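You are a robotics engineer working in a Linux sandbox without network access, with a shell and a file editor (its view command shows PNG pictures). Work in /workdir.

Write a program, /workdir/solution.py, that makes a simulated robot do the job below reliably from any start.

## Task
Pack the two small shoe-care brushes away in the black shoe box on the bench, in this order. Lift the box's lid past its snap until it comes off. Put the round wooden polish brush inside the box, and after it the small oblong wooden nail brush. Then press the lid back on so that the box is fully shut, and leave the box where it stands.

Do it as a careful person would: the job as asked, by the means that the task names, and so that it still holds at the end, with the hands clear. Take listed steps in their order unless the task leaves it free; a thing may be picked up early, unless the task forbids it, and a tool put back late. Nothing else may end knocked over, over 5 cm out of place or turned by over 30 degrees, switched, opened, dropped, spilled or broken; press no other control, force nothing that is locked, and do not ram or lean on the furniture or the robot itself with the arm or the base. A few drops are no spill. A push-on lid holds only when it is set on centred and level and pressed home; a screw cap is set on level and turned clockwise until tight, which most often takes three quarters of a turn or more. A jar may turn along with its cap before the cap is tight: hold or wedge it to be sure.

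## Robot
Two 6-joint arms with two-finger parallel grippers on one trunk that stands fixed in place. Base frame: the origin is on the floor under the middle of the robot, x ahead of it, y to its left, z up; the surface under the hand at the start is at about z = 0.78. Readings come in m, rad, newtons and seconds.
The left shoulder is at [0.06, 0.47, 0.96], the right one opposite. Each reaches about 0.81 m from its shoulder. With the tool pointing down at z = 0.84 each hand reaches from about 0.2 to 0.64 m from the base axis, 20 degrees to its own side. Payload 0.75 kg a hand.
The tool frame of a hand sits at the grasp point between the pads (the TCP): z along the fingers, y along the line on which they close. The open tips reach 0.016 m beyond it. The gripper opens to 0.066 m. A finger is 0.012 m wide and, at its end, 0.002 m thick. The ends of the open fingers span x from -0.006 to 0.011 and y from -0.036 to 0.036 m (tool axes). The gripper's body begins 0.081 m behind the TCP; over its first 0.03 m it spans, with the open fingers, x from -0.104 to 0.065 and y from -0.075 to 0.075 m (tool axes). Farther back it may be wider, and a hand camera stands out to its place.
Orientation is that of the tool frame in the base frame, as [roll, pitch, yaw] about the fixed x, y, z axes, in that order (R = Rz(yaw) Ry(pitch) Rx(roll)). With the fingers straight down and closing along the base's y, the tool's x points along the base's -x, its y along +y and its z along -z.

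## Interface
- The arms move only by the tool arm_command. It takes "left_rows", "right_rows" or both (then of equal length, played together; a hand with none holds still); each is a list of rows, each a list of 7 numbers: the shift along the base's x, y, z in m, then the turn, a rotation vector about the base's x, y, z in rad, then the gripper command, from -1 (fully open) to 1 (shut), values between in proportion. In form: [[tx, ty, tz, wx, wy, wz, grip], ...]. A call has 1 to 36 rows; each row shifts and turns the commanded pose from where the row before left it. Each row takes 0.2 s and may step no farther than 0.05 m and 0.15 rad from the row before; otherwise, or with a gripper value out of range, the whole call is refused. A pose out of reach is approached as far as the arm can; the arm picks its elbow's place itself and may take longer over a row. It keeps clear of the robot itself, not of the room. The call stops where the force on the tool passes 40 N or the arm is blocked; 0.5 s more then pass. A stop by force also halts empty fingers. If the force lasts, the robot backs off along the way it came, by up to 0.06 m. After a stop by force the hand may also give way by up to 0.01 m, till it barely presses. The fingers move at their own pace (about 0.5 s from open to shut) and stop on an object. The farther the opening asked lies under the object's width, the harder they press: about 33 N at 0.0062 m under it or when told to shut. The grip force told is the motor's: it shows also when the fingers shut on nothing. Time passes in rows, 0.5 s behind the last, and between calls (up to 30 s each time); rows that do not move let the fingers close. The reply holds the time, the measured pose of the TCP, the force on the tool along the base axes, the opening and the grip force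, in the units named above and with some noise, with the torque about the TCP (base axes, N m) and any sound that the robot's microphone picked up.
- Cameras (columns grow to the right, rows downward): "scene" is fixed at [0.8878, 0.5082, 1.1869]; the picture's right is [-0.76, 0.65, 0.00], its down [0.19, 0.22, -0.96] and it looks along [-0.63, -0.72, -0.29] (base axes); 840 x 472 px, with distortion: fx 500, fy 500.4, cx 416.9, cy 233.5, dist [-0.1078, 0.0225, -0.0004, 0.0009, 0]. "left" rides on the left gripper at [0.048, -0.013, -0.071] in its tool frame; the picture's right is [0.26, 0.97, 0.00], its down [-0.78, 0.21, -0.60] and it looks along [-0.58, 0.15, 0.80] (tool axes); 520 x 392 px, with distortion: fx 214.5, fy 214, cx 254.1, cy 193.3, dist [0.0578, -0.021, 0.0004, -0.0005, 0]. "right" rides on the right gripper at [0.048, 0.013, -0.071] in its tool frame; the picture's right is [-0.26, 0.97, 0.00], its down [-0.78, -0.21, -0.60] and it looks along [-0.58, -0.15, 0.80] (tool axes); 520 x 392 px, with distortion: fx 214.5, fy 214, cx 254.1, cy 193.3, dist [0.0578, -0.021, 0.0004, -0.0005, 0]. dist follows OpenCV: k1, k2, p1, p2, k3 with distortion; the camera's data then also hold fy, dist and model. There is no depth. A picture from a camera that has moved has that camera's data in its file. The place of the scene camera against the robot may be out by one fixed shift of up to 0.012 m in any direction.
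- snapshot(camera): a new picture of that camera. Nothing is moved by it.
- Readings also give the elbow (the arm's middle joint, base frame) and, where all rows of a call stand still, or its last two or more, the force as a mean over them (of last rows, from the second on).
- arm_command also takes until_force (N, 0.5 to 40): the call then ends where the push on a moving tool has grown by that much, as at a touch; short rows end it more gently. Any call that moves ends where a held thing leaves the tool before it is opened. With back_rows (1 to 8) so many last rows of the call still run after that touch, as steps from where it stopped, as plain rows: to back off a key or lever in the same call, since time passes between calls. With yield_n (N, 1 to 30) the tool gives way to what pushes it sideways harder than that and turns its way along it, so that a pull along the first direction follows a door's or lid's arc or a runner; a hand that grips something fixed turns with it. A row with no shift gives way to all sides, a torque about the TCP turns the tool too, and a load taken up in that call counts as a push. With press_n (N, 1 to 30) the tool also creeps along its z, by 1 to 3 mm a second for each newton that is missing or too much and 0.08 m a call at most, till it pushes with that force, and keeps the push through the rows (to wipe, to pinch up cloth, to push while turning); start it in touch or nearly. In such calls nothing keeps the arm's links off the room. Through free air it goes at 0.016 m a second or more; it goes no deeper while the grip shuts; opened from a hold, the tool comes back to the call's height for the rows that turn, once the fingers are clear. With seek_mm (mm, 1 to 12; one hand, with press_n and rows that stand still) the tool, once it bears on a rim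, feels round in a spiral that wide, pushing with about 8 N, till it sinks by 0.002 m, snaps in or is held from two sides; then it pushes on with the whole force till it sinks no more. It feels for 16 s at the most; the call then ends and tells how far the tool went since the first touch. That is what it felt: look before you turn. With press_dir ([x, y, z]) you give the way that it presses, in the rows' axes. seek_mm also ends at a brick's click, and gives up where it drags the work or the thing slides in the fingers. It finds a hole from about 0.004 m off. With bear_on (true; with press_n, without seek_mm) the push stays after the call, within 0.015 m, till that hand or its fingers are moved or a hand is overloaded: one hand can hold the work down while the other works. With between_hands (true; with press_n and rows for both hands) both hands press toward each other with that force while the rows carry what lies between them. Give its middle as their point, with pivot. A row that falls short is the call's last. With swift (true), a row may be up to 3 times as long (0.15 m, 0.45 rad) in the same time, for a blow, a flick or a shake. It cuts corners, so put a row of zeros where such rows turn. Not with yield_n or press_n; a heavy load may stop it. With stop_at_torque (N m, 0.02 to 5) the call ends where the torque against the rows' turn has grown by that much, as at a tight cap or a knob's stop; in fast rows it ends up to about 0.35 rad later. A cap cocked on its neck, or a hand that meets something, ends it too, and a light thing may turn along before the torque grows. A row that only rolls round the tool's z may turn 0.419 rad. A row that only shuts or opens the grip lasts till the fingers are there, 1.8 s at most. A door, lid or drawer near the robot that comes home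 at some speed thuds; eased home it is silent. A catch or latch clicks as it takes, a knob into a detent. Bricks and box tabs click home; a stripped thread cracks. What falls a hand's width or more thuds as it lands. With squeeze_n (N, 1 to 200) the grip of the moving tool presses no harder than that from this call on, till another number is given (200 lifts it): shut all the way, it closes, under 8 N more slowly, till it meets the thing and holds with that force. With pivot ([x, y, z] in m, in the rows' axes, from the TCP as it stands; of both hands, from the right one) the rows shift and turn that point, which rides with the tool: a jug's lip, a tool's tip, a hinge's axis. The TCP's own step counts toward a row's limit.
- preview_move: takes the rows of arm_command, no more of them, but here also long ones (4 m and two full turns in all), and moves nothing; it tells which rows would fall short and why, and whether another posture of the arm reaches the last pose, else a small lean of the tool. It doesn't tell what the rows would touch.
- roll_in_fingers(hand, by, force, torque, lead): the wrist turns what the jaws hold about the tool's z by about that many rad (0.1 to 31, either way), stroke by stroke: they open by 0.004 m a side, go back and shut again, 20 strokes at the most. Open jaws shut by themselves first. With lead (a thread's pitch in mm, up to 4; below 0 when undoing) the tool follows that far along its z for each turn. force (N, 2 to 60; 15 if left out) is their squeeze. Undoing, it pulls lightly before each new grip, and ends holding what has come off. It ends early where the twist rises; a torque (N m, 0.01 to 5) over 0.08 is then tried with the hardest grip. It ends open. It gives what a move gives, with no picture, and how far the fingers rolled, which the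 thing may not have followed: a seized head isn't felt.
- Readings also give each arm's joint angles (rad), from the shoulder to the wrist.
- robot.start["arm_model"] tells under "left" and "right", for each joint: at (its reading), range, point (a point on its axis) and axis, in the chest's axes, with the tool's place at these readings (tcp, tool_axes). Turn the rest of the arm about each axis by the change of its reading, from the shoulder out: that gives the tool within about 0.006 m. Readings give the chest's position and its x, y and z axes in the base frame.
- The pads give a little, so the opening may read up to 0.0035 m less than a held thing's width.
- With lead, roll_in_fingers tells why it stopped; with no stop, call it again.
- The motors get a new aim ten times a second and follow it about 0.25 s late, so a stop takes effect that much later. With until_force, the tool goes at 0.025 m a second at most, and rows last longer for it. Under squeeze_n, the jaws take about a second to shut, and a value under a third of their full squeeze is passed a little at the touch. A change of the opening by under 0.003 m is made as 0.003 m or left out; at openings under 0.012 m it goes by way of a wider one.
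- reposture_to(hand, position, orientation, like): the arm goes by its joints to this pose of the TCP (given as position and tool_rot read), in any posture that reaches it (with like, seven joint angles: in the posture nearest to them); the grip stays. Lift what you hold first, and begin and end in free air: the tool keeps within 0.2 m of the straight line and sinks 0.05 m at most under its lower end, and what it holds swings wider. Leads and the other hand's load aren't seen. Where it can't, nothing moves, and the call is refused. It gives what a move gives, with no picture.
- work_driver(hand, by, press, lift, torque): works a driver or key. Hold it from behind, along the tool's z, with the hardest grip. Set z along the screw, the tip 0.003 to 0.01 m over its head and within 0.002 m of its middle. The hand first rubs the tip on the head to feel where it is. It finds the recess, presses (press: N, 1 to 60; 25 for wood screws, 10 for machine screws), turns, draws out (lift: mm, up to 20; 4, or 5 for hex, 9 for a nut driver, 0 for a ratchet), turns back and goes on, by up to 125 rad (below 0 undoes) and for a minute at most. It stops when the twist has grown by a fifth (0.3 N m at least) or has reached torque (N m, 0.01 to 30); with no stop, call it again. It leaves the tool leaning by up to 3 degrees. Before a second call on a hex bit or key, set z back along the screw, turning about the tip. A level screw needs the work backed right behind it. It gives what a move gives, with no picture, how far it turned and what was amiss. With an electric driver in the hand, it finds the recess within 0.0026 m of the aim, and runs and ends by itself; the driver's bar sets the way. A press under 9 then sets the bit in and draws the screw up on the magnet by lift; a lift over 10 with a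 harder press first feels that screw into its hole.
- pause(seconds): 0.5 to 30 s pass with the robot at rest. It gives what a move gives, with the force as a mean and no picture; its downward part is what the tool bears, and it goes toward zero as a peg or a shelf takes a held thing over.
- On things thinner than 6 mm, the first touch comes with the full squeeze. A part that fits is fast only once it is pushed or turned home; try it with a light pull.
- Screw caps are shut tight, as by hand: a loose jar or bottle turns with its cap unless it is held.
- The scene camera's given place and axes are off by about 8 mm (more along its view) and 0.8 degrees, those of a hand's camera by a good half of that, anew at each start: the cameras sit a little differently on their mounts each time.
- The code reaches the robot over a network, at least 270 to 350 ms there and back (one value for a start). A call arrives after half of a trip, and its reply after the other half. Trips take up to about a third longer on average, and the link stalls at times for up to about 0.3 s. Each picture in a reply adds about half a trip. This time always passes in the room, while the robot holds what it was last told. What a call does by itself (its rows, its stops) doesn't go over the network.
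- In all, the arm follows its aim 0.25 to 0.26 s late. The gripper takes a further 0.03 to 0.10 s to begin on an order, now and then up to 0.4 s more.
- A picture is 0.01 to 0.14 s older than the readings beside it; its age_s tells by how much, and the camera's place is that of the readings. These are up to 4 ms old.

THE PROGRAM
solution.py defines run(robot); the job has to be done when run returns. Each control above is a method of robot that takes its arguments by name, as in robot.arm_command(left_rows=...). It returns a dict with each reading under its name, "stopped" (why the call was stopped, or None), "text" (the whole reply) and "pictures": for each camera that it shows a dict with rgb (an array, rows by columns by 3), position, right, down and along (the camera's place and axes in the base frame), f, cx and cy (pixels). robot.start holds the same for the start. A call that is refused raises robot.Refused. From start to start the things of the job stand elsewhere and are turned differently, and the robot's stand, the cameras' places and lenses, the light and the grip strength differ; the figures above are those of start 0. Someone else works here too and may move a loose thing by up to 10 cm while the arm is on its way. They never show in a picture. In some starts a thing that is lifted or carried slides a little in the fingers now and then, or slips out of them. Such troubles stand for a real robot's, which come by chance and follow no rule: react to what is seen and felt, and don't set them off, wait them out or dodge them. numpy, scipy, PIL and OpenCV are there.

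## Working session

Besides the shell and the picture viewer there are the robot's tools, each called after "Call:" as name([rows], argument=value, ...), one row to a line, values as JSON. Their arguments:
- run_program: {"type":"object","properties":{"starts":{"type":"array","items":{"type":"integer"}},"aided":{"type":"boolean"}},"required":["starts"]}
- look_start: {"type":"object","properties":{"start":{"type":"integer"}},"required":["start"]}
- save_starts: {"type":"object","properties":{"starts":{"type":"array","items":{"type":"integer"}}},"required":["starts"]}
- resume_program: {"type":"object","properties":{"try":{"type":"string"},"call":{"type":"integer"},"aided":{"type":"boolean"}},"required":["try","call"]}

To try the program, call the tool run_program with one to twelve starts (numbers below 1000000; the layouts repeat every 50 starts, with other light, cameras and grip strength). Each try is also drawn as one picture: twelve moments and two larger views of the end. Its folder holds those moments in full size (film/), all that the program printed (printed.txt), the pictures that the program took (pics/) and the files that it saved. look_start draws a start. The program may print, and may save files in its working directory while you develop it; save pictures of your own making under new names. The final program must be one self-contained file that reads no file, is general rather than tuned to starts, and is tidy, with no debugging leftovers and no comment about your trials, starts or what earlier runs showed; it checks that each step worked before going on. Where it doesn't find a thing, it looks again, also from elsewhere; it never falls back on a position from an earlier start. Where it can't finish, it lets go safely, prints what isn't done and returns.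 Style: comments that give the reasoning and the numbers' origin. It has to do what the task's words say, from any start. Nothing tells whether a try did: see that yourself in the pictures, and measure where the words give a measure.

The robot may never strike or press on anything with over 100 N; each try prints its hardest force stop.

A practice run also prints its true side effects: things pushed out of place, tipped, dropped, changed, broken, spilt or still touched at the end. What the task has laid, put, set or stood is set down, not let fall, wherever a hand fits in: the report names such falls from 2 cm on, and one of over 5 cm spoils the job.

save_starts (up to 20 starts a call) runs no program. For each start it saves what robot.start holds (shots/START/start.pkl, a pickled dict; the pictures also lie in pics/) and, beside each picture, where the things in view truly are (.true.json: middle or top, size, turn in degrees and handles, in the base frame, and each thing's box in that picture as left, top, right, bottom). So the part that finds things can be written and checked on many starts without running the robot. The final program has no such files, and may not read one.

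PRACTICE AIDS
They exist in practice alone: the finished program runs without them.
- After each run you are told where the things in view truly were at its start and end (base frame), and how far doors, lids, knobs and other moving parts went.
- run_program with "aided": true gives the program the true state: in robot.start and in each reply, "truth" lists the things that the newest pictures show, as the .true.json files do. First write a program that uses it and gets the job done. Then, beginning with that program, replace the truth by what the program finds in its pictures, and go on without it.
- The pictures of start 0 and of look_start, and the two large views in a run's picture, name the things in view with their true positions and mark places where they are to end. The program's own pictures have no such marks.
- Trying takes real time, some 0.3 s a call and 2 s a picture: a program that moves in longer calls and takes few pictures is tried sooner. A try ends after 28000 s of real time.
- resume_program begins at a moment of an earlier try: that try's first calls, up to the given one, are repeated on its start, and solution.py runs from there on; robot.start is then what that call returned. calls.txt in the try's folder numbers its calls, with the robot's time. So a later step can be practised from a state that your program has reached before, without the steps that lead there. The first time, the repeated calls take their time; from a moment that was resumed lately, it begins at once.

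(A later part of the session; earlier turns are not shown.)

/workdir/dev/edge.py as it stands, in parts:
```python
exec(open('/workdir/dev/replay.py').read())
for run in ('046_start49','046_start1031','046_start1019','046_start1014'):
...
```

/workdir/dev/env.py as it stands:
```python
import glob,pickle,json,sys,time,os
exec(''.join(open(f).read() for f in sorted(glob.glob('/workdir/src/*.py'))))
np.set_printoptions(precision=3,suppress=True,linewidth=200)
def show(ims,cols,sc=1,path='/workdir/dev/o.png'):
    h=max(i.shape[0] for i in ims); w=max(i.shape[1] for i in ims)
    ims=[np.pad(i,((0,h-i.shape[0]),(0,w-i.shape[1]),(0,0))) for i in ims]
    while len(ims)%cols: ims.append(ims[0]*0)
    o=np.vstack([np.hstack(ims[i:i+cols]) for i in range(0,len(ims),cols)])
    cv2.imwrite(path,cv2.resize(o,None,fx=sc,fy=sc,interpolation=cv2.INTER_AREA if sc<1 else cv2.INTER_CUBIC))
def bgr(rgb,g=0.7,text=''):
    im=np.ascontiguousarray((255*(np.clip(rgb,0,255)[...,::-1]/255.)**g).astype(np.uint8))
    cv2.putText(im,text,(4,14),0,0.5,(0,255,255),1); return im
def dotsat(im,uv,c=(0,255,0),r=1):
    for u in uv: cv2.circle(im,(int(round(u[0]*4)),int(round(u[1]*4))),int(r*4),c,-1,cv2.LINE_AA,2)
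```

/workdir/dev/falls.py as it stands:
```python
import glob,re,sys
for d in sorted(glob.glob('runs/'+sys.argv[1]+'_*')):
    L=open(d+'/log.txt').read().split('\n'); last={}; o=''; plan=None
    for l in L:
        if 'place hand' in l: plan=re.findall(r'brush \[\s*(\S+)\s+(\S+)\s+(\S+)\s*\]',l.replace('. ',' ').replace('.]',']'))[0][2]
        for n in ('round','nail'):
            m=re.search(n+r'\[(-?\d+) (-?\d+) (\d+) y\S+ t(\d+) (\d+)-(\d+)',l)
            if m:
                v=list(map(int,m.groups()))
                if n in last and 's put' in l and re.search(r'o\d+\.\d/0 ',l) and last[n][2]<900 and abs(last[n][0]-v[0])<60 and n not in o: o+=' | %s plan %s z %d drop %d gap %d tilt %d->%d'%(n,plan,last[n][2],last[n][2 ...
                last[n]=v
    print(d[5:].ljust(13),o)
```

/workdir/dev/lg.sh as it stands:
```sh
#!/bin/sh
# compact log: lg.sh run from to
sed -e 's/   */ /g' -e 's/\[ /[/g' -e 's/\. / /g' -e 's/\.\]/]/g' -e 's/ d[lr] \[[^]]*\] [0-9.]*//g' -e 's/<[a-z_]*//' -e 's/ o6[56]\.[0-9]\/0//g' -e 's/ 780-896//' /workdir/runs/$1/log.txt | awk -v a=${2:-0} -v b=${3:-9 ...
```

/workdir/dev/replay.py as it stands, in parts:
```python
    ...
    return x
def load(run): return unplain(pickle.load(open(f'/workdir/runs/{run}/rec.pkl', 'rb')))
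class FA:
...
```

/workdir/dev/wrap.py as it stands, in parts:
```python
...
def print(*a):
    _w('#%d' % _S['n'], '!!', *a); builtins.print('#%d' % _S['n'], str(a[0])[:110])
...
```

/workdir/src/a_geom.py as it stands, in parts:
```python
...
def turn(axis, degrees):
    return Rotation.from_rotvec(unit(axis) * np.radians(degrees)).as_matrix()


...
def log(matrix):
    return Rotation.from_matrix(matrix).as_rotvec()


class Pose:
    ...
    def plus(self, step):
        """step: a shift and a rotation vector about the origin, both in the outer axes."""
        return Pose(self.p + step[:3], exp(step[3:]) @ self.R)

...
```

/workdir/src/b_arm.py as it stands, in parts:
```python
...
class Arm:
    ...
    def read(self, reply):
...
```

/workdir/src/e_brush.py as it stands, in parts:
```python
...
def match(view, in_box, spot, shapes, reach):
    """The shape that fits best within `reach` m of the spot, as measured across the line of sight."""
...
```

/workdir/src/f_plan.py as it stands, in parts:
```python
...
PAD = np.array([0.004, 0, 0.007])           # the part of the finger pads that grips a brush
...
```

Call:
run_program(starts=[49,1049,1019,119,1007,1022,1020,1014,1021,1032,1041,1048], aided=true)

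```text
start 49: the program ran to its end; ended at 353 s after 161 calls; force stops 0; side effects: none; picture: runs/047_start49/film.png
truly, at the start (base frame, m): shoe box middle [0.46, -0.15, 0.838], turned -90.0 degrees; round polish brush middle [0.563, 0.145, 0.811], turned 47.0 degrees; nail brush middle [0.435, 0.187, 0.797], turned -138.0 degrees; box lid middle [0.46, -0.15, 0.882], turned -90.0 degrees
truly, at the end (base frame, m): shoe box middle [0.46, -0.144, 0.838], turned -91.0 degrees; box lid middle [0.46, -0.144, 0.882], turned -91.0 degrees
truly, parts that move: left bench drawer slides from 0 (shut) to 320 (open) mm: 0 at the start, 0 to 0 on the way, 0 at the end
#108 Setback: stopped in row 4 (left hand): the held thing left the tool
#161 Done.

start 1049: the program ran to its end; ended at 306 s after 138 calls; force stops 1, the hardest at 40 N; side effects: none; picture: runs/047_start1049/film.png
truly, at the start (base frame, m): shoe box middle [0.46, -0.15, 0.838], turned -90.0 degrees; round polish brush middle [0.563, 0.145, 0.811], turned 47.0 degrees; nail brush middle [0.435, 0.187, 0.797], turned -138.0 degrees; box lid middle [0.46, -0.15, 0.882], turned -90.0 degrees
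truly, at the end (base frame, m): shoe box middle [0.46, -0.154, 0.838], turned -90.0 degrees; box lid middle [0.46, -0.154, 0.882], turned -90.0 degrees
truly, parts that move: left bench drawer slides from 0 (shut) to 320 (open) mm: 0 at the start, 0 to 0 on the way, 0 at the end
#138 Done.

start 1019: the program ran to its end; ended at 281 s after 141 calls; force stops 0; side effects: nail brush was let fall 3 cm into its place; picture: runs/047_start1019/film.png
truly, at the start (base frame, m): shoe box middle [0.46, -0.15, 0.838], turned -90.0 degrees; round polish brush middle [0.565, 0.051, 0.811], turned 3.0 degrees; nail brush middle [0.353, 0.089, 0.797], turned -53.0 degrees; box lid middle [0.46, -0.15, 0.882], turned -90.0 degrees
truly, at the end (base frame, m): shoe box middle [0.466, -0.144, 0.838], turned -90.0 degrees; box lid middle [0.466, -0.144, 0.882], turned -90.0 degrees
truly, parts that move: left bench drawer slides from 0 (shut) to 320 (open) mm: 0 at the start, 0 to 0 on the way, 0 at the end
#141 Done.

start 119: the program ran to its end; ended at 300 s after 148 calls; force stops 0; side effects: nail brush was let fall 3 cm into its place; picture: runs/047_start119/film.png
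truly, at the start (base frame, m): shoe box middle [0.46, -0.15, 0.838], turned -90.0 degrees; round polish brush middle [0.565, 0.051, 0.811], turned 3.0 degrees; nail brush middle [0.353, 0.089, 0.797], turned -53.0 degrees; box lid middle [0.46, -0.15, 0.882], turned -90.0 degrees
truly, at the end (base frame, m): shoe box middle [0.461, -0.151, 0.838], turned -91.0 degrees; box lid middle [0.461, -0.151, 0.882], turned -91.0 degrees
truly, parts that move: left bench drawer slides from 0 (shut) to 320 (open) mm: 0 at the start, 0 to 0 on the way, 0 at the end
#99 Setback: the nail brush is not where it was
#148 Done.

start 1007: the program ran to its end; ended at 282 s after 139 calls; force stops 0; side effects: none; picture: runs/047_start1007/film.png
truly, at the start (base frame, m): shoe box middle [0.46, -0.05, 0.838], turned -90.0 degrees; round polish brush middle [0.565, 0.31, 0.811], turned -26.0 degrees; nail brush middle [0.4, 0.277, 0.797], turned 147.0 degrees; box lid middle [0.46, -0.05, 0.882], turned -90.0 degrees; black school shoe middle [0.611, 0.437, 0.822], turned -89.0 degrees
truly, at the end (base frame, m): shoe box middle [0.451, -0.061, 0.838], turned -89.0 degrees; box lid middle [0.451, -0.061, 0.882], turned -89.0 degrees
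#139 Done.

start 1022: the program ran to its end; ended at 285 s after 133 calls; force stops 0; side effects: none; picture: runs/047_start1022/film.png
truly, at the start (base frame, m): shoe box middle [0.46, -0.05, 0.838], turned -90.0 degrees; round polish brush middle [0.482, 0.343, 0.811], turned 179.0 degrees; nail brush middle [0.477, 0.231, 0.797], turned -58.0 degrees; box lid middle [0.46, -0.05, 0.882], turned -90.0 degrees; black school shoe middle [0.61, 0.438, 0.822], turned -89.0 degrees
truly, at the end (base frame, m): shoe box middle [0.467, -0.05, 0.838], turned -89.0 degrees; box lid middle [0.467, -0.05, 0.882], turned -89.0 degrees
truly, parts that move: left bench drawer slides from 0 (shut) to 320 (open) mm: 0 at the start, 0 to 0 on the way, 0 at the end
#133 Done.

start 1020: the program ran to its end; ended at 269 s after 138 calls; force stops 0; side effects: nail brush was let fall 3 cm into its place; picture: runs/047_start1020/film.png
truly, at the start (base frame, m): shoe box middle [0.51, -0.1, 0.838], turned -90.0 degrees; round polish brush middle [0.59, 0.26, 0.811], turned 132.0 degrees; nail brush middle [0.545, 0.104, 0.797], turned 171.0 degrees; box lid middle [0.51, -0.1, 0.882], turned -90.0 degrees
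truly, at the end (base frame, m): shoe box middle [0.515, -0.094, 0.838], turned -89.0 degrees; box lid middle [0.515, -0.094, 0.882], turned -89.0 degrees
truly, parts that move: right bench drawer slides from 0 (shut) to 320 (open) mm: 0 at the start, 0 to 0 on the way, 0 at the end; left bench drawer slides from 0 (shut) to 320 (open) mm: 0 at the start, 0 to 0 on the way, 0 at the end
#138 Done.

start 1014: the program ran to its end; ended at 311 s after 150 calls; force stops 0; side effects: round polish brush was let fall 2 cm into its place; nail brush was let fall 3 cm into its place; picture: runs/047_start1014/film.png
truly, at the start (base frame, m): shoe box middle [0.51, -0.15, 0.838], turned -90.0 degrees; round polish brush middle [0.605, 0.058, 0.811], turned 24.0 degrees; nail brush middle [0.572, 0.17, 0.797], turned -169.0 degrees; box lid middle [0.51, -0.15, 0.882], turned -90.0 degrees
truly, at the end (base frame, m): shoe box middle [0.508, -0.149, 0.838], turned -90.0 degrees; box lid middle [0.508, -0.149, 0.882], turned -90.0 degrees
truly, parts that move: right bench drawer slides from 0 (shut) to 320 (open) mm: 0 at the start, 0 to 0 on the way, 0 at the end; left bench drawer slides from 0 (shut) to 320 (open) mm: 0 at the start, 0 to 0 on the way, 0 at the end
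#150 Done.

start 1021: the program ran to its end; ended at 309 s after 147 calls; force stops 0; side effects: none; picture: runs/047_start1021/film.png
truly, at the start (base frame, m): shoe box middle [0.46, -0.15, 0.838], turned -90.0 degrees; round polish brush middle [0.522, 0.107, 0.811], turned -19.0 degrees; nail brush middle [0.488, 0.206, 0.797], turned -89.0 degrees; box lid middle [0.46, -0.15, 0.882], turned -90.0 degrees
truly, at the end (base frame, m): shoe box middle [0.463, -0.137, 0.838], turned -91.0 degrees; box lid middle [0.463, -0.137, 0.882], turned -91.0 degrees
#147 Done.

start 1032: the program ran to its end; ended at 288 s after 143 calls; force stops 0; side effects: nail brush was let fall 3 cm into its place; picture: runs/047_start1032/film.png
truly, at the start (base frame, m): shoe box middle [0.46, -0.15, 0.838], turned -90.0 degrees; round polish brush middle [0.551, 0.083, 0.811], turned -39.0 degrees; nail brush middle [0.493, 0.191, 0.797], turned -34.0 degrees; box lid middle [0.46, -0.15, 0.882], turned -90.0 degrees
truly, at the end (base frame, m): shoe box middle [0.464, -0.147, 0.838], turned -90.0 degrees; box lid middle [0.464, -0.147, 0.882], turned -90.0 degrees
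truly, parts that move: left bench drawer slides from 0 (shut) to 320 (open) mm: 0 at the start, 0 to 0 on the way, 0 at the end
#143 Done.

start 1041: the program ran to its end; ended at 360 s after 166 calls; force stops 0; side effects: nail brush was let fall 3 cm into its place; picture: runs/047_start1041/film.png
truly, at the start (base frame, m): shoe box middle [0.46, -0.15, 0.838], turned -90.0 degrees; round polish brush middle [0.547, 0.113, 0.811], turned 29.0 degrees; nail brush middle [0.306, 0.105, 0.797], turned 12.0 degrees; box lid middle [0.46, -0.15, 0.882], turned -90.0 degrees
truly, at the end (base frame, m): shoe box middle [0.453, -0.15, 0.838], turned -88.0 degrees; box lid middle [0.453, -0.15, 0.882], turned -89.0 degrees
truly, parts that move: left bench drawer slides from 0 (shut) to 320 (open) mm: 0 at the start, 0 to 0 on the way, 0 at the end
#101 Setback: stopped in row 4 (left hand): the held thing left the tool
#113 Setback: stopped in row 4 (left hand): the held thing left the tool
#166 Done.

start 1048: the program ran to its end; ended at 340 s after 158 calls; force stops 0; side effects: none; picture: runs/047_start1048/film.png
truly, at the start (base frame, m): shoe box middle [0.46, -0.15, 0.838], turned -90.0 degrees; round polish brush middle [0.568, 0.05, 0.811], turned 31.0 degrees; nail brush middle [0.395, 0.161, 0.797], turned 145.0 degrees; box lid middle [0.46, -0.15, 0.882], turned -90.0 degrees
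truly, at the end (base frame, m): shoe box middle [0.459, -0.149, 0.838], turned -88.0 degrees; box lid middle [0.459, -0.149, 0.882], turned -88.0 degrees
#106 Setback: stopped in row 8 (left hand): the held thing left the tool
#158 Done.
```

```bash
cd /workdir; sh dev/lg.sh 047_start49 100 108 150 | grep -v -E "miss|sight" | head -12; sh dev/lg.sh 047_start1041 94 126 150 | grep -v -E "miss|sight|>>" | head -30; sh dev/lg.sh 047_start1048 99 106 150 | grep -v -E "miss|sight|>>" | head -9; python3 dev/falls.py 047 | cut -c10-120
```

```text
#100 190s travel L[321 185 982] F[1 -1 8] | 
#101 brushes nail0 [436 176 780] y44 s1.03 v1.00
#102 203s travel L[388 132 870] F[2 -4 5] | 
#103 brushes~ nail0 [434 177 780] y40 s1.11 v0.98
#104 210s pick L[394 143 845] F[10 -17 -5] | 
#105 brushes~ nail0 [437 178 780] y42 s1.00 v0.83
#106 213s pick L[407 154 806] F[2 -4 5] o59.7/0 | 
#107 214s pick L[408 155 805] F[-4 6 5] o35.0/33 | nail[435 188 797 y-139 t0 780-814]
#108 >> ['stopped in row 4 (left hand): the held thing left the tool; the commanded pose is now the measured one']
#108 217s pick L[408 154 843] F[2 -4 0] o0.0/25 | nail[431 186 797 y-138 t0 780-814]
#108 !! Setback: stopped in row 4 (left hand): the held thing left the tool
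end lid[460 -144 882 y-91 t0 864-900] box[460 -144 838 y-91 t0] round[480 -37 815 y21 t0 784-846] nail[429 -83 801 y-98 t0 784-818]
#94 brushes nail0 [305 104 780] y11 s1.17 v1.00
#95 180s travel L[242 94 870] F[0 -2 5] | 
#96 brushes~ nail0 [305 104 780] y8 s0.98 v1.00
#97 186s pick L[264 99 848] F[-1 -2 6] | 
#98 brushes~ nail0 [305 104 780] y10 s0.98 v1.00
#99 189s pick L[280 100 808] F[-2 -3 5] o60.0/0 | 
#100 190s pick L[280 101 808] F[-2 1 6] o35.2/28 | nail[306 106 797 y12 t0 780-814]
#101 193s pick L[281 100 848] F[0 3 0] o0.0/22 | nail[305 104 797 y8 t0 780-814]
#101 !! Setback: stopped in row 4 (left hand): the held thing left the tool
#102 196s travel L[253 192 1045] F[8 -12 3] | 
#103 brushes nail0 [304 103 780] y6 s1.05 v0.86
#104 202s travel L[330 100 979] F[1 -2 6] | 
#105 brushes nail0 [303 104 780] y5 s1.16 v1.00
#106 218s travel L[369 107 871] F[-14 13 3] | 
#107 brushes~ nail0 [304 102 780] y8 s0.92 v1.00
#108 224s pick L[349 110 844] F[19 -16 -6] | 
#109 brushes~ nail0 [303 102 780] y8 s0.88 v1.00
#110 227s pick L[335 107 812] F[0 1 4] o59.8/0 | 
#111 228s pick L[336 106 810] F[-14 11 6] o59.8/0 | 
#112 229s pick L[337 104 809] F[-8 6 4] o35.2/28 | nail[305 102 797 y6 t0 780-814]
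#113 232s pick L[338 105 846] F[10 -7 0] o0.0/22 | nail[308 103 797 y8 t0 780-814]
#113 !! Setback: stopped in row 4 (left hand): the held thing left the tool
#114 239s travel L[254 201 1042] F[8 -11 4] | 
#115 brushes nail0 [308 100 780] y6 s0.95 v0.76
#116 244s travel L[299 138 985] F[-1 -1 6] | 
#117 brushes nail0 [306 102 780] y6 s1.16 v1.00
#118 257s travel L[372 109 869] F[-2 0 4] | 
#119 brushes~ nail0 [306 102 780] y6 s1.02 v0.85
#120 263s pick L[356 107 846] F[19 -16 -5] | 
#121 brushes~ nail0 [306 102 780] y10 s1.04 v0.90
#99 195s pick L[429 126 846] F[21 -20 -3] | 
#100 brushes~ nail0 [391 154 780] y145 s0.93 v0.72
#101 198s pick L[419 131 809] F[2 -2 5] o59.9/0 | 
#102 199s pick L[420 131 807] F[-19 16 1] o59.9/0 | 
#103 201s pick L[421 131 807] F[-19 16 1] o35.0/32 | nail[394 160 797 y143 t0 780-814]
#104 202s pick L[421 131 843] F[-1 0 -8] o35.0/32 | nail[394 161 834 y143 t1 816-851]
#104 place hand [427 -78 861] brush [412 -62 829] tilt 42 stretch 0.591
#105 206s travel L[424 80 1004] F[-14 14 -8] o0.0/25 | nail[439 100 797 y-16 t180 780-814]
#106 207s put L[426 80 1007] F[-10 11 -6] o0.0/25 | 
1007  | round plan 823 z 823 drop 8 gap 7 tilt 3->0 | nail plan 809 z 807 drop 6 gap -1 tilt 9->0
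1014  | nail plan 834 z 834 drop 33 gap 0 tilt 59->0
1019  | round plan 832 z 826 drop 11 gap 6 tilt 9->0 | nail plan 841 z 839 drop 38 gap 9 tilt 41->0
1020  | round plan 824 z 822 drop 7 gap 4 tilt 5->0 | nail plan 839 z 839 drop 38 gap 4 tilt 53->0
1021  | round plan 832 z 815 drop 0 gap 0 tilt 0->0 | nail plan 825 z 828 drop 27 gap -5 tilt 55->0
1022  | round plan 822 z 815 drop 0 gap 0 tilt 2->0 | nail plan 809 z 804 drop 3 gap -1 tilt 8->0
1032  | round plan 830 z 824 drop 9 gap 7 tilt 4->0 | nail plan 840 z 827 drop 26 gap -3 tilt 45->0
1041  | round plan 829 z 827 drop 12 gap 8 tilt 7->0 | nail plan 824 z 833 drop 32 gap 0 tilt 50->0
1048  | round plan 834 z 830 drop 15 gap 10 tilt 11->0 | nail plan 830 z 826 drop 25 gap -3 tilt 142->180
1049  | round plan 831 z 826 drop 11 gap 8 tilt 7->0 | nail plan 830 z 828 drop 27 gap -5 tilt 54->0
119   | round plan 836 z 833 drop 18 gap 11 tilt 16->0 | nail plan 836 z 837 drop 36 gap 8 tilt 40->0
49    | round plan 835 z 831 drop 16 gap 12 tilt 8->0 | nail plan 826 z 828 drop 27 gap -5 tilt 59->0
```

```bash
cd /workdir; cat > dev/gr.py <<'EOF'
# nail grips: lean, place of the pad point on the brush (as the program sees it), outcome
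import re,glob,sys,os
exec(open('/workdir/dev/replay.py').read())
for run in sorted(os.listdir('/workdir/runs')):
    if run[:3] not in sys.argv[1:]: continue
    L=open('/workdir/runs/%s/log.txt'%run).read().split('\n'); R_=None; est=None
    for i,l in enumerate(L):
        m=re.match(r'#(\d+) +brushes~ nail0 \[ *([\d.]+) +([-\d.]+) +([\d.]+) *\] y(-?\d+)',l)
        if m: est=[float(x) for x in m.groups()]
        m=re.match(r'#(\d+) \d+s pick<pack L\[ *(\d+) +(-?\d+) +(\d+)\].* o(3[3-6]\.\d)/(\d+)',l)
        if m and est and int(m.group(4))<822:
            R_=R_ or load(run); r=[r for r in R_ if r['n']==est[0]][0]
            rd,J=r['arms']['left']; R=rd.plus(J@r['offsets']['left']).R
            B=turn(Z,est[4]); pad=np.array([float(x) for x in m.groups()[1:4]])+1000*R@PAD-[est[1],est[2],780]
            pad=pad@B; z=R[:,2]@B; x=R[:,0]@B; s=np.sign(pad[0])
            slip=any('left the tool' in k for k in L[i:i+6])
            if abs(pad[0])>18: print(run.replace('_start','_').ljust(9),'pad %3.0f %2.0f %2.0f'%(pad[0]*s,pad[1],pad[2]),'fwd %3.0f'%np.degrees(np.arcsin(-x[2])),'in %2.0f'%np.degrees(np.arcsin(-z[0]*s)),'side %3.0f'%np.degrees(np.arcsin(R[2,1])),'yaw %2.0f'%np.degrees(np.arcsin(R[:,1]@B[:,0])),m.group(5),m.group(6),'SLIP'*slip)
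            est=None
EOF
cd dev; OMP_NUM_THREADS=1 python3 gr.py 031 036 046 047
```

```text
(no output)
```

```bash
cd /workdir; grep -E "brushes~ nail|pick<" runs/047_start49/log.txt | sed -n 7,11p | cut -c1-150; sed -i 's/pick<pack L/pick\\S* L/; s/if run\[:3\] not in sys.argv\[1:\]/if run[:3] not in ARGS/; s/^import re,glob,sys,os/import re,glob,sys,os; ARGS=sys.argv[1:]/' dev/gr.py; sed -i 's/brushes~ nail0 \\\[ \*(\[\\d.\]+) +(\[-\\d.\]+) +(\[\\d.\]+) \*\\\]/brushes~ nail0 \\[ *([\\d.]+) +([-\\d.]+) +([\\d.]+) *\\]/' dev/gr.py; cd dev;  OMP_NUM_THREADS=1 python3 gr.py 031 036 046 047
```

```text
#107 214s pick<pack L[408 155 805] F[-4  6  5] o35.0/33 |  nail[435 188 797 y-139 t0 780-814]
#108 217s pick<pack L[408 154 843] F[ 2 -4  0] o0.0/25 |  nail[431 186 797 y-138 t0 780-814]
#115 250s pick<pack L[385 151 844] F[  9 -15  -6] o66.1/0 | 
#117 254s pick<pack L[401 154 808] F[ 2 -2  5] o60.0/0 | 
#118 255s pick<pack L[401 155 806] F[-7 14  5] o60.0/0 | 
```

```bash
cd /workdir/dev; sed -i 's/brushes~ nail0/brushes~ +nail0/' gr.py;  OMP_NUM_THREADS=1 python3 gr.py 031 036 046 047
```

```text
031_105   pad  28 -1 21 fwd -30 in 30 side   0 yaw  1 35.2 27 
031_106   pad  33  2 20 fwd  40 in 40 side  -1 yaw  1 35.0 29 
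031_113   pad  31  3 21 fwd -29 in 29 side   1 yaw -3 35.2 25 
031_117   pad  30 -0 18 fwd -30 in 29 side   0 yaw  2 35.0 33 
031_119   pad  25  2 18 fwd  20 in 20 side  -0 yaw  2 34.8 33 
031_14    pad  32  1 19 fwd -30 in 30 side  -1 yaw -0 34.8 33 
031_152   pad  22 -1 21 fwd -20 in 20 side   0 yaw -1 34.9 30 
031_154   pad  26  1 20 fwd -30 in 30 side  -0 yaw -1 35.2 21 
031_164   pad  31  2 20 fwd -30 in 30 side  -1 yaw -2 34.8 33 
031_50    pad  32  2 19 fwd  30 in 30 side  -0 yaw -2 35.0 29 
036_169   pad  32  2 19 fwd  20 in 20 side   0 yaw  1 35.0 29 
036_214   pad  30 -3 22 fwd -30 in 30 side  -1 yaw  3 35.0 33 
036_253   pad  23 -6 32 fwd -30 in 30 side   0 yaw  2 35.0 33 
036_355   pad  28 -3 20 fwd -30 in 30 side  -0 yaw  2 34.8 32 
036_366   pad  28  2 20 fwd -10 in 10 side -12 yaw  2 34.4 33 
046_1014  pad  32 -1 20 fwd -30 in 29 side  -1 yaw  4 35.0 25 
046_1019  pad  33 -1 19 fwd  20 in 20 side  -1 yaw -3 34.9 26 
046_1020  pad  33 -1 18 fwd  30 in 29 side -10 yaw -6 36.0 32 
046_1024  pad  32  2 20 fwd -29 in 29 side  -0 yaw -0 35.0 33 
046_1027  pad  31 -1 20 fwd  41 in 40 side   9 yaw -8 35.5 30 
046_1031  pad  23 -1 20 fwd  30 in 29 side -11 yaw -6 35.6 22 
046_1036  pad  31  2 18 fwd  30 in 30 side  -1 yaw -0 34.8 33 
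046_1049  pad  31  2 21 fwd -30 in 30 side  -1 yaw  1 35.0 33 
046_44    pad  31  1 22 fwd -28 in 28 side   9 yaw  5 35.6 33 
046_49    pad  34 -0 18 fwd  40 in 40 side  -0 yaw  0 35.0 33 
047_1014  pad  31  1 20 fwd -30 in 30 side  -1 yaw  1 35.3 24 
047_1019  pad  31  3 19 fwd  20 in 20 side  -0 yaw  1 34.9 26 
047_1020  pad  26  2 19 fwd  30 in 28 side -17 yaw -8 36.0 31 
047_1021  pad  30 -0 19 fwd  41 in 41 side  -8 yaw  7 36.9 33 
047_1032  pad  23 -1 20 fwd -10 in 10 side  -0 yaw -1 35.0 30 
047_1041  pad  24  1 20 fwd  40 in 40 side  -0 yaw  2 35.2 28 SLIP
047_1041  pad  32 -3 21 fwd  41 in 41 side  -1 yaw -0 35.2 28 SLIP
047_1041  pad  33 -4 23 fwd -30 in 30 side   0 yaw  4 35.2 28 
047_1048  pad  32  1 22 fwd -21 in 21 side  -0 yaw -2 35.0 32 SLIP
047_1048  pad  33 -2 22 fwd  40 in 39 side   9 yaw  4 35.3 32 
047_1049  pad  30 -0 19 fwd -29 in 29 side  -0 yaw  2 34.9 33 
047_119   pad  30 -0 21 fwd  20 in 20 side  -1 yaw  1 35.0 34 
047_49    pad  30  2 21 fwd -30 in 30 side  -1 yaw -2 35.0 33 SLIP
047_49    pad  29 -3 18 fwd  38 in 38 side  -7 yaw  4 36.9 33 
```

```bash
cd /workdir; cat > solution.py <<'EOF'
import numpy as np
def run(robot):
    def say(r):
        t=[t for t in r.get('truth') or [] if t['name']=='nail brush']
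        print(np.round(np.array(r['left_position'])*1000), r['left_opening'], r['left_gripper_force'], r['stopped'], [(np.round(np.array(x['centre'])*1000), round(x['tilt'])) for x in t])
    say(robot.start)
    for k in range(6):
        say(robot.arm_command(left_rows=[[0,0,0.012,0,0,0,1]]))
EOF
```

```text
(no output)
```

Call:
resume_program(try="047_start49", call=107, aided=true)

```text
start 49: the program ran to its end; ended at 221 s after 6 calls; force stops 0; side effects: sole brush is still touched; picture: runs/048_start49/film.png
truly, at the start (base frame, m): shoe box middle [0.46, -0.15, 0.838], turned -90.0 degrees; round polish brush middle [0.563, 0.145, 0.811], turned 47.0 degrees; nail brush middle [0.435, 0.187, 0.797], turned -138.0 degrees; box lid middle [0.46, -0.15, 0.882], turned -90.0 degrees
truly, at the end (base frame, m): shoe box middle [0.464, -0.149, 0.838], turned -91.0 degrees; round polish brush middle [0.482, -0.042, 0.815], turned 21.0 degrees; nail brush middle [0.428, 0.192, 0.834], turned -138.0 degrees; box lid middle [0.461, -0.282, 0.885], turned -91.0 degrees; black school shoe middle [0.611, 0.337, 0.822], turned -89.0 degrees; black school shoe middle [0.622, 0.451, 0.823], turned -87.0 degrees; crumb of dried mud middle [0.506, -0.897, 0.787], turned 30.0 degrees; black polish lid middle [0.805, 0.17, 0.799], turned -90.0 degrees; black polish tin middle [0.805, 0.17, 0.79], turned -90.0 degrees
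[408. 162. 807.] 0.035 33.3 None [(array([435., 188., 797.]), 0)]
[406. 165. 807.] 0.035 33.0 None [(array([433., 191., 797.]), 1)]
[403. 169. 809.] 0.035 32.7 None [(array([429., 195., 800.]), 3)]
[403. 169. 820.] 0.035 32.9 None [(array([429., 195., 811.]), 3)]
[403. 168. 834.] 0.0357 2.5 None [(array([429., 194., 821.]), 6)]
[405. 167. 844.] 0.0353 32.4 None [(array([428., 191., 822.]), 21)]
[404. 168. 857.] 0.0353 33.5 None [(array([428., 192., 834.]), 21)]
```

Call:
resume_program(try="047_start1041", call=100, aided=true)

```text
start 1041: the program ran to its end; ended at 197 s after 6 calls; force stops 0; side effects: none; picture: runs/049_start1041/film.png
truly, at the start (base frame, m): shoe box middle [0.46, -0.15, 0.838], turned -90.0 degrees; round polish brush middle [0.547, 0.113, 0.811], turned 29.0 degrees; nail brush middle [0.306, 0.105, 0.797], turned 12.0 degrees; box lid middle [0.46, -0.15, 0.882], turned -90.0 degrees
truly, at the end (base frame, m): shoe box middle [0.46, -0.148, 0.838], turned -88.0 degrees; round polish brush middle [0.459, -0.041, 0.815], turned 65.0 degrees; nail brush middle [0.304, 0.111, 0.797], turned 7.0 degrees; box lid middle [0.464, -0.287, 0.885], turned -88.0 degrees; crumb of dried mud middle [0.515, -0.82, 0.786], turned -50.0 degrees; crumb of dried mud middle [0.506, -0.897, 0.787], turned 30.0 degrees; black school shoe middle [0.61, 0.338, 0.822], turned -89.0 degrees
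[284.  97. 808.] 0.0352 27.7 None [(array([306., 106., 797.]), 0)]
[283. 100. 809.] 0.0352 27.5 None [(array([306., 108., 797.]), 2)]
[282. 102. 814.] 0.0352 27.6 None [(array([304., 111., 803.]), 2)]
[282. 103. 826.] 0.0352 27.7 None [(array([304., 111., 814.]), 2)]
[282. 103. 837.] 0.0357 1.5 None [(array([300., 110., 805.]), 8)]
[282. 103. 841.] 0.0 20.2 stopped in row 1 (left hand): the held thing left the tool; the commanded pose is now the measured one [(array([304., 111., 797.]), 0)]
[281. 107. 841.] 0.0 20.2 None [(array([304., 111., 797.]), 0)]
```

```bash
cd /workdir; cat src/*.py > solution.py; wc solution.py; awk 'length>120' solution.py | head; python3 -m py_compile solution.py && echo ok; diff solution.py old/final_a.py
```

```text
 1813 11645 91856 solution.py
ok
323,325d322
<             # Friction reads as 14 N upward at the most.
<             if any(arm.force[2] > 18 for arm in off):
<                 raise Setback("a hand has come down on something")
884,886c881
<     # A leaning hand spans up to 0.2 m from the brush. Under x = 0.3 the floor would pass for clutter.
<     points = np.mgrid[-0.2:0.201:0.01, -0.2:0.201:0.01, 0:1].reshape(3, -1).T + find.spot
<     points = points[points[:, 0] > 0.3]
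---
>     points = np.mgrid[-0.1:0.101:0.01, -0.1:0.101:0.01, 0:1].reshape(3, -1).T + find.spot
1652c1647
<         Returns the find, posts for the other brush and posts for the clutter round it, or None.
---
>         Returns the find and posts for the other brush, or None.
1670,1672c1665,1666
<                     posts = [post for other in others if apart(other.spot, find.spot) > 0.035
<                              for post in posts_for(other.brush, other.pose)]
<                     return find, posts, clutter(view, find)
---
>                     return find, [post for other in others if apart(other.spot, find.spot) > 0.035
>                                   for post in posts_for(other.brush, other.pose)]
1711c1705
<     def pick(self, find, posts, guessed):
---
>     def pick(self, find, posts):
1715c1709
<         grip, _ = self.plan_grip(find, posts, guessed, places)
---
>         grip, _ = self.plan_grip(find, posts, [], places)
1719c1713
<             grip, skew = self.plan_grip(find, posts, guessed + clutter(view, find), places)
---
>             grip, skew = self.plan_grip(find, posts, clutter(view, find), places)
1748,1751c1742,1743
<             # The stretched arm stops some millimetres short, and a light touch does no harm.
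<             for beyond in (0.004, 0.009):
<                 if left.pose.p[2] > BENCH + place.p[2]:
<                     self.body.move({left: self.box * place.shifted(-beyond * Z)}, step=0.005, touching=True)
---
>             # The stretched arm stops about 0.004 m short, and a light touch does no harm.
>             self.body.move({left: self.box * place.shifted(-0.004 * Z)}, step=0.005, touching=True)
```

```bash
cd /workdir; sed -n 1,420p solution.py
```

```text
"""Pack the round polish brush and then the nail brush into the black shoe box.

1. Both hands squeeze the box from its ends, and the right one pries the lid past its snap.
2. The right hand lifts the lid clear, lays it astride the box and slides it aside.
3. The left hand finds each brush, and sets it down in the box's open half.
4. The right hand pushes the lid home and presses it till the snap takes.

The hands are read several degrees off, so their cameras keep measuring them against the box's
outline. Each step is checked by eye, ear or the fingers' opening, and done again if it failed.
Lengths are in m. The box's frame has its origin under the box's middle, x across and y to the left.
"""
import contextlib
import copy
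import itertools
from collections import namedtuple

import cv2
import numpy as np
from scipy.interpolate import NearestNDInterpolator
from scipy.ndimage import gaussian_filter1d
from scipy.spatial.transform import Rotation

X, Y, Z = np.eye(3)


def unit(v):
    return np.asarray(v, float) / np.linalg.norm(v)


def units(vectors):
    return vectors / np.linalg.norm(vectors, axis=-1, keepdims=True)


def dots(a, b):
    return np.sum(a * b, -1)


def apart(a, b):
    return np.linalg.norm(a[:2] - b[:2])


def turn(axis, degrees):
    return Rotation.from_rotvec(unit(axis) * np.radians(degrees)).as_matrix()


def exp(rotvec):
    return Rotation.from_rotvec(rotvec).as_matrix()


def log(matrix):
    return Rotation.from_matrix(matrix).as_rotvec()


class Pose:
    """A rigid frame: origin p, axes in the columns of R."""

    def __init__(self, p=(0, 0, 0), R=np.eye(3)):
        self.p, self.R = np.array(p, float), np.array(R, float)

    def __mul__(self, other):
        return Pose(self.at(other.p), self.R @ other.R)

    def at(self, points):
        return np.asarray(points, float) @ self.R.T + self.p

    def inverse(self):
        return Pose(-self.p @ self.R, self.R.T)

    def shifted(self, shift):
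        return Pose(self.p + shift, self.R)

    def turned(self, R, about):
        return Pose(about + R @ (self.p - about), R @ self.R)

    def plus(self, step):
        """step: a shift and a rotation vector about the origin, both in the outer axes."""
        return Pose(self.p + step[:3], exp(step[3:]) @ self.R)

    def minus(self, other):
        return np.r_[self.p - other.p, log(self.R @ other.R.T)]


def tool_axes(fingers, closing):
    """Tool orientation from the way the fingers point (z) and the line they close on (y)."""
    z = unit(fingers)
    y = unit(np.asarray(closing, float) - z * np.dot(closing, z))
    return np.c_[np.cross(y, z), y, z]


# ---------------------------------------------------------------- arms

FULL_OPENING = 0.066
TIP = np.array([0.0045, 0, 0.016])          # midway between the ends of the fingers, in tool axes
DOWN = tool_axes(-Z, Y)
# Distances from shoulder to wrist. Past REACH an arm can no longer be steered, and from
# EASY_REACH on, the elbow's friction reads as a force of 25 N and more.
FULL_STRETCH, REACH, EASY_REACH = 0.606, 0.594, 0.575
# A joint stands still until its command leads it by this much (rad, shoulder to wrist);
# measured by turning each joint to and fro in small steps.
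DEAD_BAND = np.array([0.003, 0.019, 0.008, 0.005, 0.006, 0.006])
STIFFNESS = np.array([135, 350, 450, 100, 180, 60])     # N m a radian, from pressing on the bench
STIR = 0.003           # a joint's turn (rad) over which the lead swings to its other side


class Arm:
    """One arm: kinematics, and commands that lead the wanted pose by the joints' friction."""

    def __init__(self, side, start):
        self.side = side
        model = start["arm_model"][side]
        chest = Pose(start["chest position"], np.array(start["chest axes"]).T)
        self.joints = [j for j, axis in enumerate(model["axis"]) if any(axis)]
        self.axes = [unit(chest.R @ model["axis"][j]) for j in self.joints]
        self.points = [chest.at(model["point"][j]) for j in self.joints]
        self.q_model = np.array(model["at"])[self.joints]
        self.tool_model = chest * Pose(model["tcp"], exp(log(np.array(model["tool_axes"]).T)))
        self.shoulder, self.wrist = self.points[1], self.tool_model.inverse().at(self.points[4])
        self.read(start)
        self.command = self.reading
        self.sag = np.zeros(6)       # what the command leads by beyond friction, learnt on the way
        self.offset = np.zeros(6)    # true joint angles minus read ones, as the cameras show them
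        self.push = np.zeros(3)      # force asked for
        self.gap = FULL_OPENING      # opening asked for
        self.load = None             # pose of what the fingers hold, in the tool frame

    def read(self, reply):
        value = lambda name: np.array(reply[f"{self.side}_{name}"], float)
        self.reading = Pose(value("position"), Rotation.from_euler("xyz", value("tool_rot")).as_matrix())
        self.q = value("joint angles")[self.joints]
        self.opening = float(value("opening"))
        self.grip_force = float(value("gripper_force"))
        self.force = value("contact_force")
        self.J = self.forward(self.q)[1]

    @property
    def pose(self):
        return self.reading.plus(self.J @ self.offset)

    def forward(self, q):
        """Tool pose and Jacobian at joint angles q."""
        link, axes, points = Pose(), [], []
        for axis, point, angle in zip(self.axes, self.points, q - self.q_model):
            axes.append(link.R @ axis)
            points.append(link.at(point))
            link = link * Pose().turned(exp(axis * angle), point)
        tool = link * self.tool_model
        return tool, np.c_[np.cross(axes, tool.p - np.array(points)), axes].T

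    def solve(self, pose, q):
        """Joint angles near q for a pose, and their Jacobian."""
        tool, J = self.forward(q)
        # The last joint takes up the roll first, or a large one would flip the wrist.
        R = tool.R.T @ pose.R
        q = q + np.eye(6)[5] * np.arctan2(R[1, 0] - R[0, 1], R[0, 0] + R[1, 1]) * (J[3:, 5] @ tool.R[:, 2])
        for _ in range(40):
            q[2] = max(q[2], 0.1)                           # the elbow bends one way only
            q[5] = (q[5] + np.pi) % (2 * np.pi) - np.pi     # the hand rolls half a turn either way
            tool, J = self.forward(q)
            miss = pose.minus(tool)
            if np.abs(miss).max() < 1e-4:
                break
            step = np.linalg.solve(J.T @ J + 1e-5 * np.eye(6), J.T @ miss)
            q += step * min(1, 0.3 / np.abs(step).max())
        return q, J

    def stretch(self, p, R):
        """Distance from shoulder to wrist for tool positions p and orientation R."""
        return np.linalg.norm(p + R @ self.wrist - self.shoulder, axis=-1)

    def bend(self, p, R):
        """Sine of the angle by which the fingers point under the forearm's line.

        Near 0 two axes of the wrist line up, and it would have to whirl to follow a short way.
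        """
        way = p + R @ self.wrist - self.shoulder
        length = np.linalg.norm(way, axis=-1, keepdims=True)
        # Upper arm and forearm are equally long.
        pitch = np.arcsin(way[..., 2:] / length) - np.arccos(np.minimum(length / FULL_STRETCH, 1))
        return dots(R[..., 2], units(way * [1, 1, 0]) * np.sin(pitch) - Z * np.cos(pitch))

    def within_reach(self, pose, ahead=0.0):
        """The pose, leant toward the shoulder as far as is needed, about a point `ahead` of the fingers."""
        # Only low down, among the things, is the way the hand leans worth a stretched arm.
        reach = np.interp(pose.p[2], [0.9, 0.97], [REACH, EASY_REACH])
        axis, point = np.cross(pose.R[:, 2], pose.p - self.shoulder), pose.at(ahead * Z)
        for _ in range(120):
            if self.stretch(pose.p, pose.R) <= reach:
                break
            pose = pose.turned(turn(axis, 0.5), point)
        return pose

    def route(self, *goals):
        """Straight ways to the goals, on which the hand turns as its joints' ranges allow."""
        path, q, p = [], self.q, self.pose.p
        for goal in map(self.within_reach, goals):
            q_goal = self.solve(goal, q)[0]
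            n = int(np.abs(q_goal - q).max() / 0.4) + 1
            path += [Pose(p + (goal.p - p) * k / n, self.forward(q + (q_goal - q) * k / n)[0].R)
                     for k in range(1, n)] + [goal]
            q, p = q_goal, goal.p
        return path

    def commands(self, path, push):
        """Commanded poses that make the hand follow the true poses of `path`.

        Each joint's command is put a dead band ahead of it on the side toward which it has to
        turn, and farther by what the force `push` takes, which sets in evenly along the path.
        A hand that only has to stand up to that force gets no lead, so that friction helps it.
        """
        band = DEAD_BAND * (distance(self.pose, path[-1]) > 1e-6)
        q, J = self.solve(self.reading, self.q)
        lead = np.linalg.lstsq(J, self.command.minus(self.reading), rcond=1e-3)[0] - self.sag
        lead = np.clip(lead - self.push @ J[:3] / STIFFNESS, -DEAD_BAND, DEAD_BAND)
        result = []
        for pose, force in zip(path, np.linspace(self.push, push, len(path) + 1)[1:]):
            pose = self.within_reach(pose)
            J = self.solve(pose.plus(-J @ self.offset), q)[1]
            pose = self.within_reach(pose.plus(-J @ self.offset))
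            q_next, J = self.solve(pose, q)
            lead = np.clip(lead + 2 * band * (q_next - q) / STIR, -band, band)
            q = q_next
            result.append(pose.plus(J @ (lead + self.sag + force @ J[:3] / STIFFNESS)))
        self.lead, self.push = lead, np.array(push, float)
        return result

    def learn_sag(self):
        """After a move through free air, what the command leads by beyond friction is sag."""
        J = self.forward(self.q)[1]
        sag = np.linalg.lstsq(J, self.command.minus(self.reading), rcond=1e-3)[0] - self.lead
        self.sag += 0.7 * (np.clip(sag, -0.05, 0.05) - self.sag)


def between(start, goals, step, swing, least=1):
    """Poses from start through the goals, at most `step` m and `swing` rad apart."""
    path = []
    for goal in goals:
        way = goal.minus(start)
        n = max(int(max(np.linalg.norm(way[:3]) / step, np.linalg.norm(way[3:]) / swing)) + 1, least)
        path += [start.plus(way * k / n) for k in range(1, n + 1)]
        start = goal
    return path


def distance(a, b):
    """How far two poses lie apart; a turn counts as the shift that it gives 0.15 m away."""
    return np.linalg.norm(a.minus(b) * [1, 1, 1, 0.15, 0.15, 0.15])


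class Setback(Exception):
    """A step did not work this time."""


class Body:
    """Both arms, moved along paths of true poses."""

    def __init__(self, robot):
        self.robot = robot
        self.left, self.right = Arm("left", robot.start), Arm("right", robot.start)
        self.arms = (self.left, self.right)
        self.sounds = ""

    def listen(self, reply):
        self.sounds += " ".join(line for line in reply["text"].splitlines() if line.startswith("heard"))

    def take(self, reply):
        self.listen(reply)
        for arm in self.arms:
            arm.read(reply)
            # Nothing that is carried here is under 0.02 m thick.
            if arm.opening < 0.018:
                arm.load = None

    def play(self, commands, rest=0):
        """Send commanded poses, one list for each arm that moves; return why they stopped short."""
        rows = {}
        for arm, poses in commands.items():
            # Rows are limited to 0.05 m and 0.15 rad.
            poses = between(arm.command, poses, 0.048, 0.145)
            grip = float(np.clip(1 - 2 * arm.gap / FULL_OPENING, -1, 1))
            rows[arm] = [[*map(float, b.minus(a)), grip] for a, b in zip([arm.command] + poses, poses)]
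            arm.command = poses[-1]
        count = max(map(len, rows.values())) + rest
        for own in rows.values():
            own += [[0.0] * 6 + own[-1][6:]] * (count - len(own))
        for k in range(0, count, 36):
            reply = self.robot.arm_command(**{f"{arm.side}_rows": own[k:k + 36] for arm, own in rows.items()})
            self.take(reply)
            if reply["stopped"] or "as far as the arm can" in reply["text"]:
                for arm in rows:
                    arm.command, arm.push = arm.reading, np.zeros(3)
                return reply["stopped"] or "a pose was out of reach"
        return None

    def move(self, goals, step=0.03, swing=0.11, least=1, push=None, touching=False, rest=0):
        """Move arms through their goals ({arm: pose or poses}), `step` m and `swing` rad a row."""
        paths = {arm: between(arm.pose, poses if isinstance(poses, list) else [poses], step, swing, least)
                 for arm, poses in goals.items()}
        for restarts in itertools.count():
            stop = self.play({arm: arm.commands(path, (push or {}).get(arm, np.zeros(3)))
                              for arm, path in paths.items()}, rest)
            if not stop:
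                break
            # A stretched arm's own friction can pass the force limit; a real load bears it up.
            friction = "force" in stop and any(arm.stretch(arm.pose.p, arm.pose.R) > EASY_REACH - 0.01
                                               and arm.force[2] < 20 for arm in goals)
            if push or not friction or restarts == 3:
                raise Setback(stop.split(";")[0])
            for arm, path in paths.items():
                paths[arm] = path[np.argmin([distance(pose, arm.pose) for pose in path]):]
        if not (touching or push):
            for arm in goals:
                arm.learn_sag()

    def settle(self, goals, within=0.002, **options):
        """Move, then correct until the readings agree with the goals."""
        self.move(goals, **options)
        ends = {arm: arm.within_reach(poses[-1] if isinstance(poses, list) else poses)
                for arm, poses in goals.items()}
        for _ in range(3):
            off = {arm: pose for arm, pose in ends.items() if distance(pose, arm.pose) > within}
            if not off:
                break
            # Friction reads as 14 N upward at the most.
            if any(arm.force[2] > 18 for arm in off):
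                raise Setback("a hand has come down on something")
            self.move(off)

    def set_gap(self, arm, gap):
        arm.gap, arm.load = gap, None
        self.play({arm: [arm.command]}, rest=2)


# ---------------------------------------------------------------- pictures

def camera_frame(picture):
    axes = np.array([picture["right"], picture["down"], picture["along"]]).T
    return Pose(picture["position"], exp(log(axes)))


def colour_gains(picture):
    """Factors for red, green and blue that take out a camera's cast and give it a usual brightness.

    Seen from above the bench, the less red half of a picture is colourless: fingers, box, floor, wall.
    """
    rgb = cv2.blur(picture["rgb"].astype(np.float32), (5, 5)).reshape(-1, 3)
    redness = rgb[:, 0] / (rgb[:, 2] + 1)
    grey = rgb[redness < np.median(redness)].mean(0)
    return grey.mean() / grey * 90 / rgb.mean()


class View:
    """A picture, taken by a camera (x right, y down, z along) that is mounted on a frame."""

    def __init__(self, picture, pose, mount=Pose()):
        self.pose, self.mount = pose, mount
        self.K = np.array([[picture["f"], 0, picture["cx"]],
                           [0, picture.get("fy", picture["f"]), picture["cy"]], [0, 0, 1]], float)
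        self.dist = np.array(picture.get("dist", np.zeros(5)), float)
        self.rgb = cv2.GaussianBlur(picture["rgb"].astype(np.float32), (0, 0), 0.8) * picture.get("gains", 1)
        self.full_red = picture.get("full_red", 255) * picture.get("gains", [1])[0]
        self.free = np.ones(self.rgb.shape[:2], np.uint8)      # 0 where the fingers are
        # Bench and card are brown, 30 levels or more redder than blue even in shadow, and the
        # room's walls are bright; the box and the fingers are colourless and dark.
        red, green, blue = np.moveaxis(self.rgb, -1, 0)
        self.brown = np.clip((red - blue - 8) / (0.15 * red + 35), 0, 1)
        self.light = (self.brown + np.clip((self.rgb.max(-1) - 30) / 160, 0, 1)) / 2
        self.hue = (green - blue) / np.maximum(red - blue, 1)      # 0 is red, 1 yellow

    @property
    def camera(self):
        return self.pose * self.mount

    def pixels(self, points):
        x, y, z = np.moveaxis(self.camera.inverse().at(points), -1, 0)
        x, y = x / np.maximum(z, 1e-3), y / np.maximum(z, 1e-3)
        k1, k2, p1, p2, k3 = self.dist
        r2 = np.minimum(x * x + y * y, 2.6)     # past the picture's corners the polynomial folds back
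        k = 1 + r2 * (k1 + r2 * (k2 + r2 * k3))
        dx, dy = np.clip(x, -2, 2), np.clip(y, -2, 2)
        bent = np.stack([x * k + 2 * p1 * dx * dy + p2 * (r2 + 2 * dx * dx),
                         y * k + p1 * (r2 + 2 * dy * dy) + 2 * p2 * dx * dy], -1)
        return np.clip(bent * np.diag(self.K)[:2] + self.K[:2, 2], -3000, 3000)

    def on_level(self, pixels, z):
        """The points at height z that these pixels show."""
        flat = cv2.undistortPoints(np.array(pixels, float).reshape(-1, 1, 2), self.K, self.dist)[:, 0]
        rays = np.c_[flat, np.ones(len(flat))] @ self.camera.R.T
        return self.camera.p + rays * (z - self.camera.p[2]) / np.minimum(rays[:, 2:], -0.05)

    def sample(self, image, points):
        """Values of an image at an array of points, and where they are in free view."""
        u, v = np.moveaxis(self.pixels(points).astype(np.float32), -1, 0)
        seen = cv2.remap(self.free, u, v, cv2.INTER_NEAREST, borderValue=0) > 0
        return cv2.remap(image, u, v, cv2.INTER_LINEAR, borderMode=cv2.BORDER_REPLICATE), seen

    def mask(self, corners, margin):
        """The pixels that a block with these corners takes up, with a margin of pixels round it."""
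        points = np.concatenate([np.linspace(*corners[[a, b]], 12) for a, b, *_ in EDGES])
        ahead = (points - self.camera.p) @ self.camera.R[:, 2] > 0.004
        mask = np.zeros_like(self.free)
        if ahead.any():
            hull = cv2.convexHull(self.pixels(points[ahead]).astype(np.int32))
            cv2.fillConvexPoly(mask, hull, 1)
            cv2.polylines(mask, [hull], True, 1, 2 * margin)
        return mask

    def cover(self, corners, margin):
        self.free &= 1 - self.mask(corners, margin)


# Corner 4i+2j+k of a block lies on side i, j, k of its three axes; face 2a+s is side s of axis a.
SIDES = np.array([[i >> 2 & 1, i >> 1 & 1, i & 1] for i in range(8)])
FACES = [np.flatnonzero(SIDES[:, face // 2] == face % 2) for face in range(6)]
EDGES = [(*np.intersect1d(FACES[f], FACES[g]), f, g) for f in range(6) for g in range(f // 2 * 2 + 2, 6)]
BOTTOM, TOP = 4, 5
NOTHING, BLACK, CARD = range(3)


class Block:
    """A black convex body with six flat faces. All edges but the bottom ones are rounded by `radius`.
```

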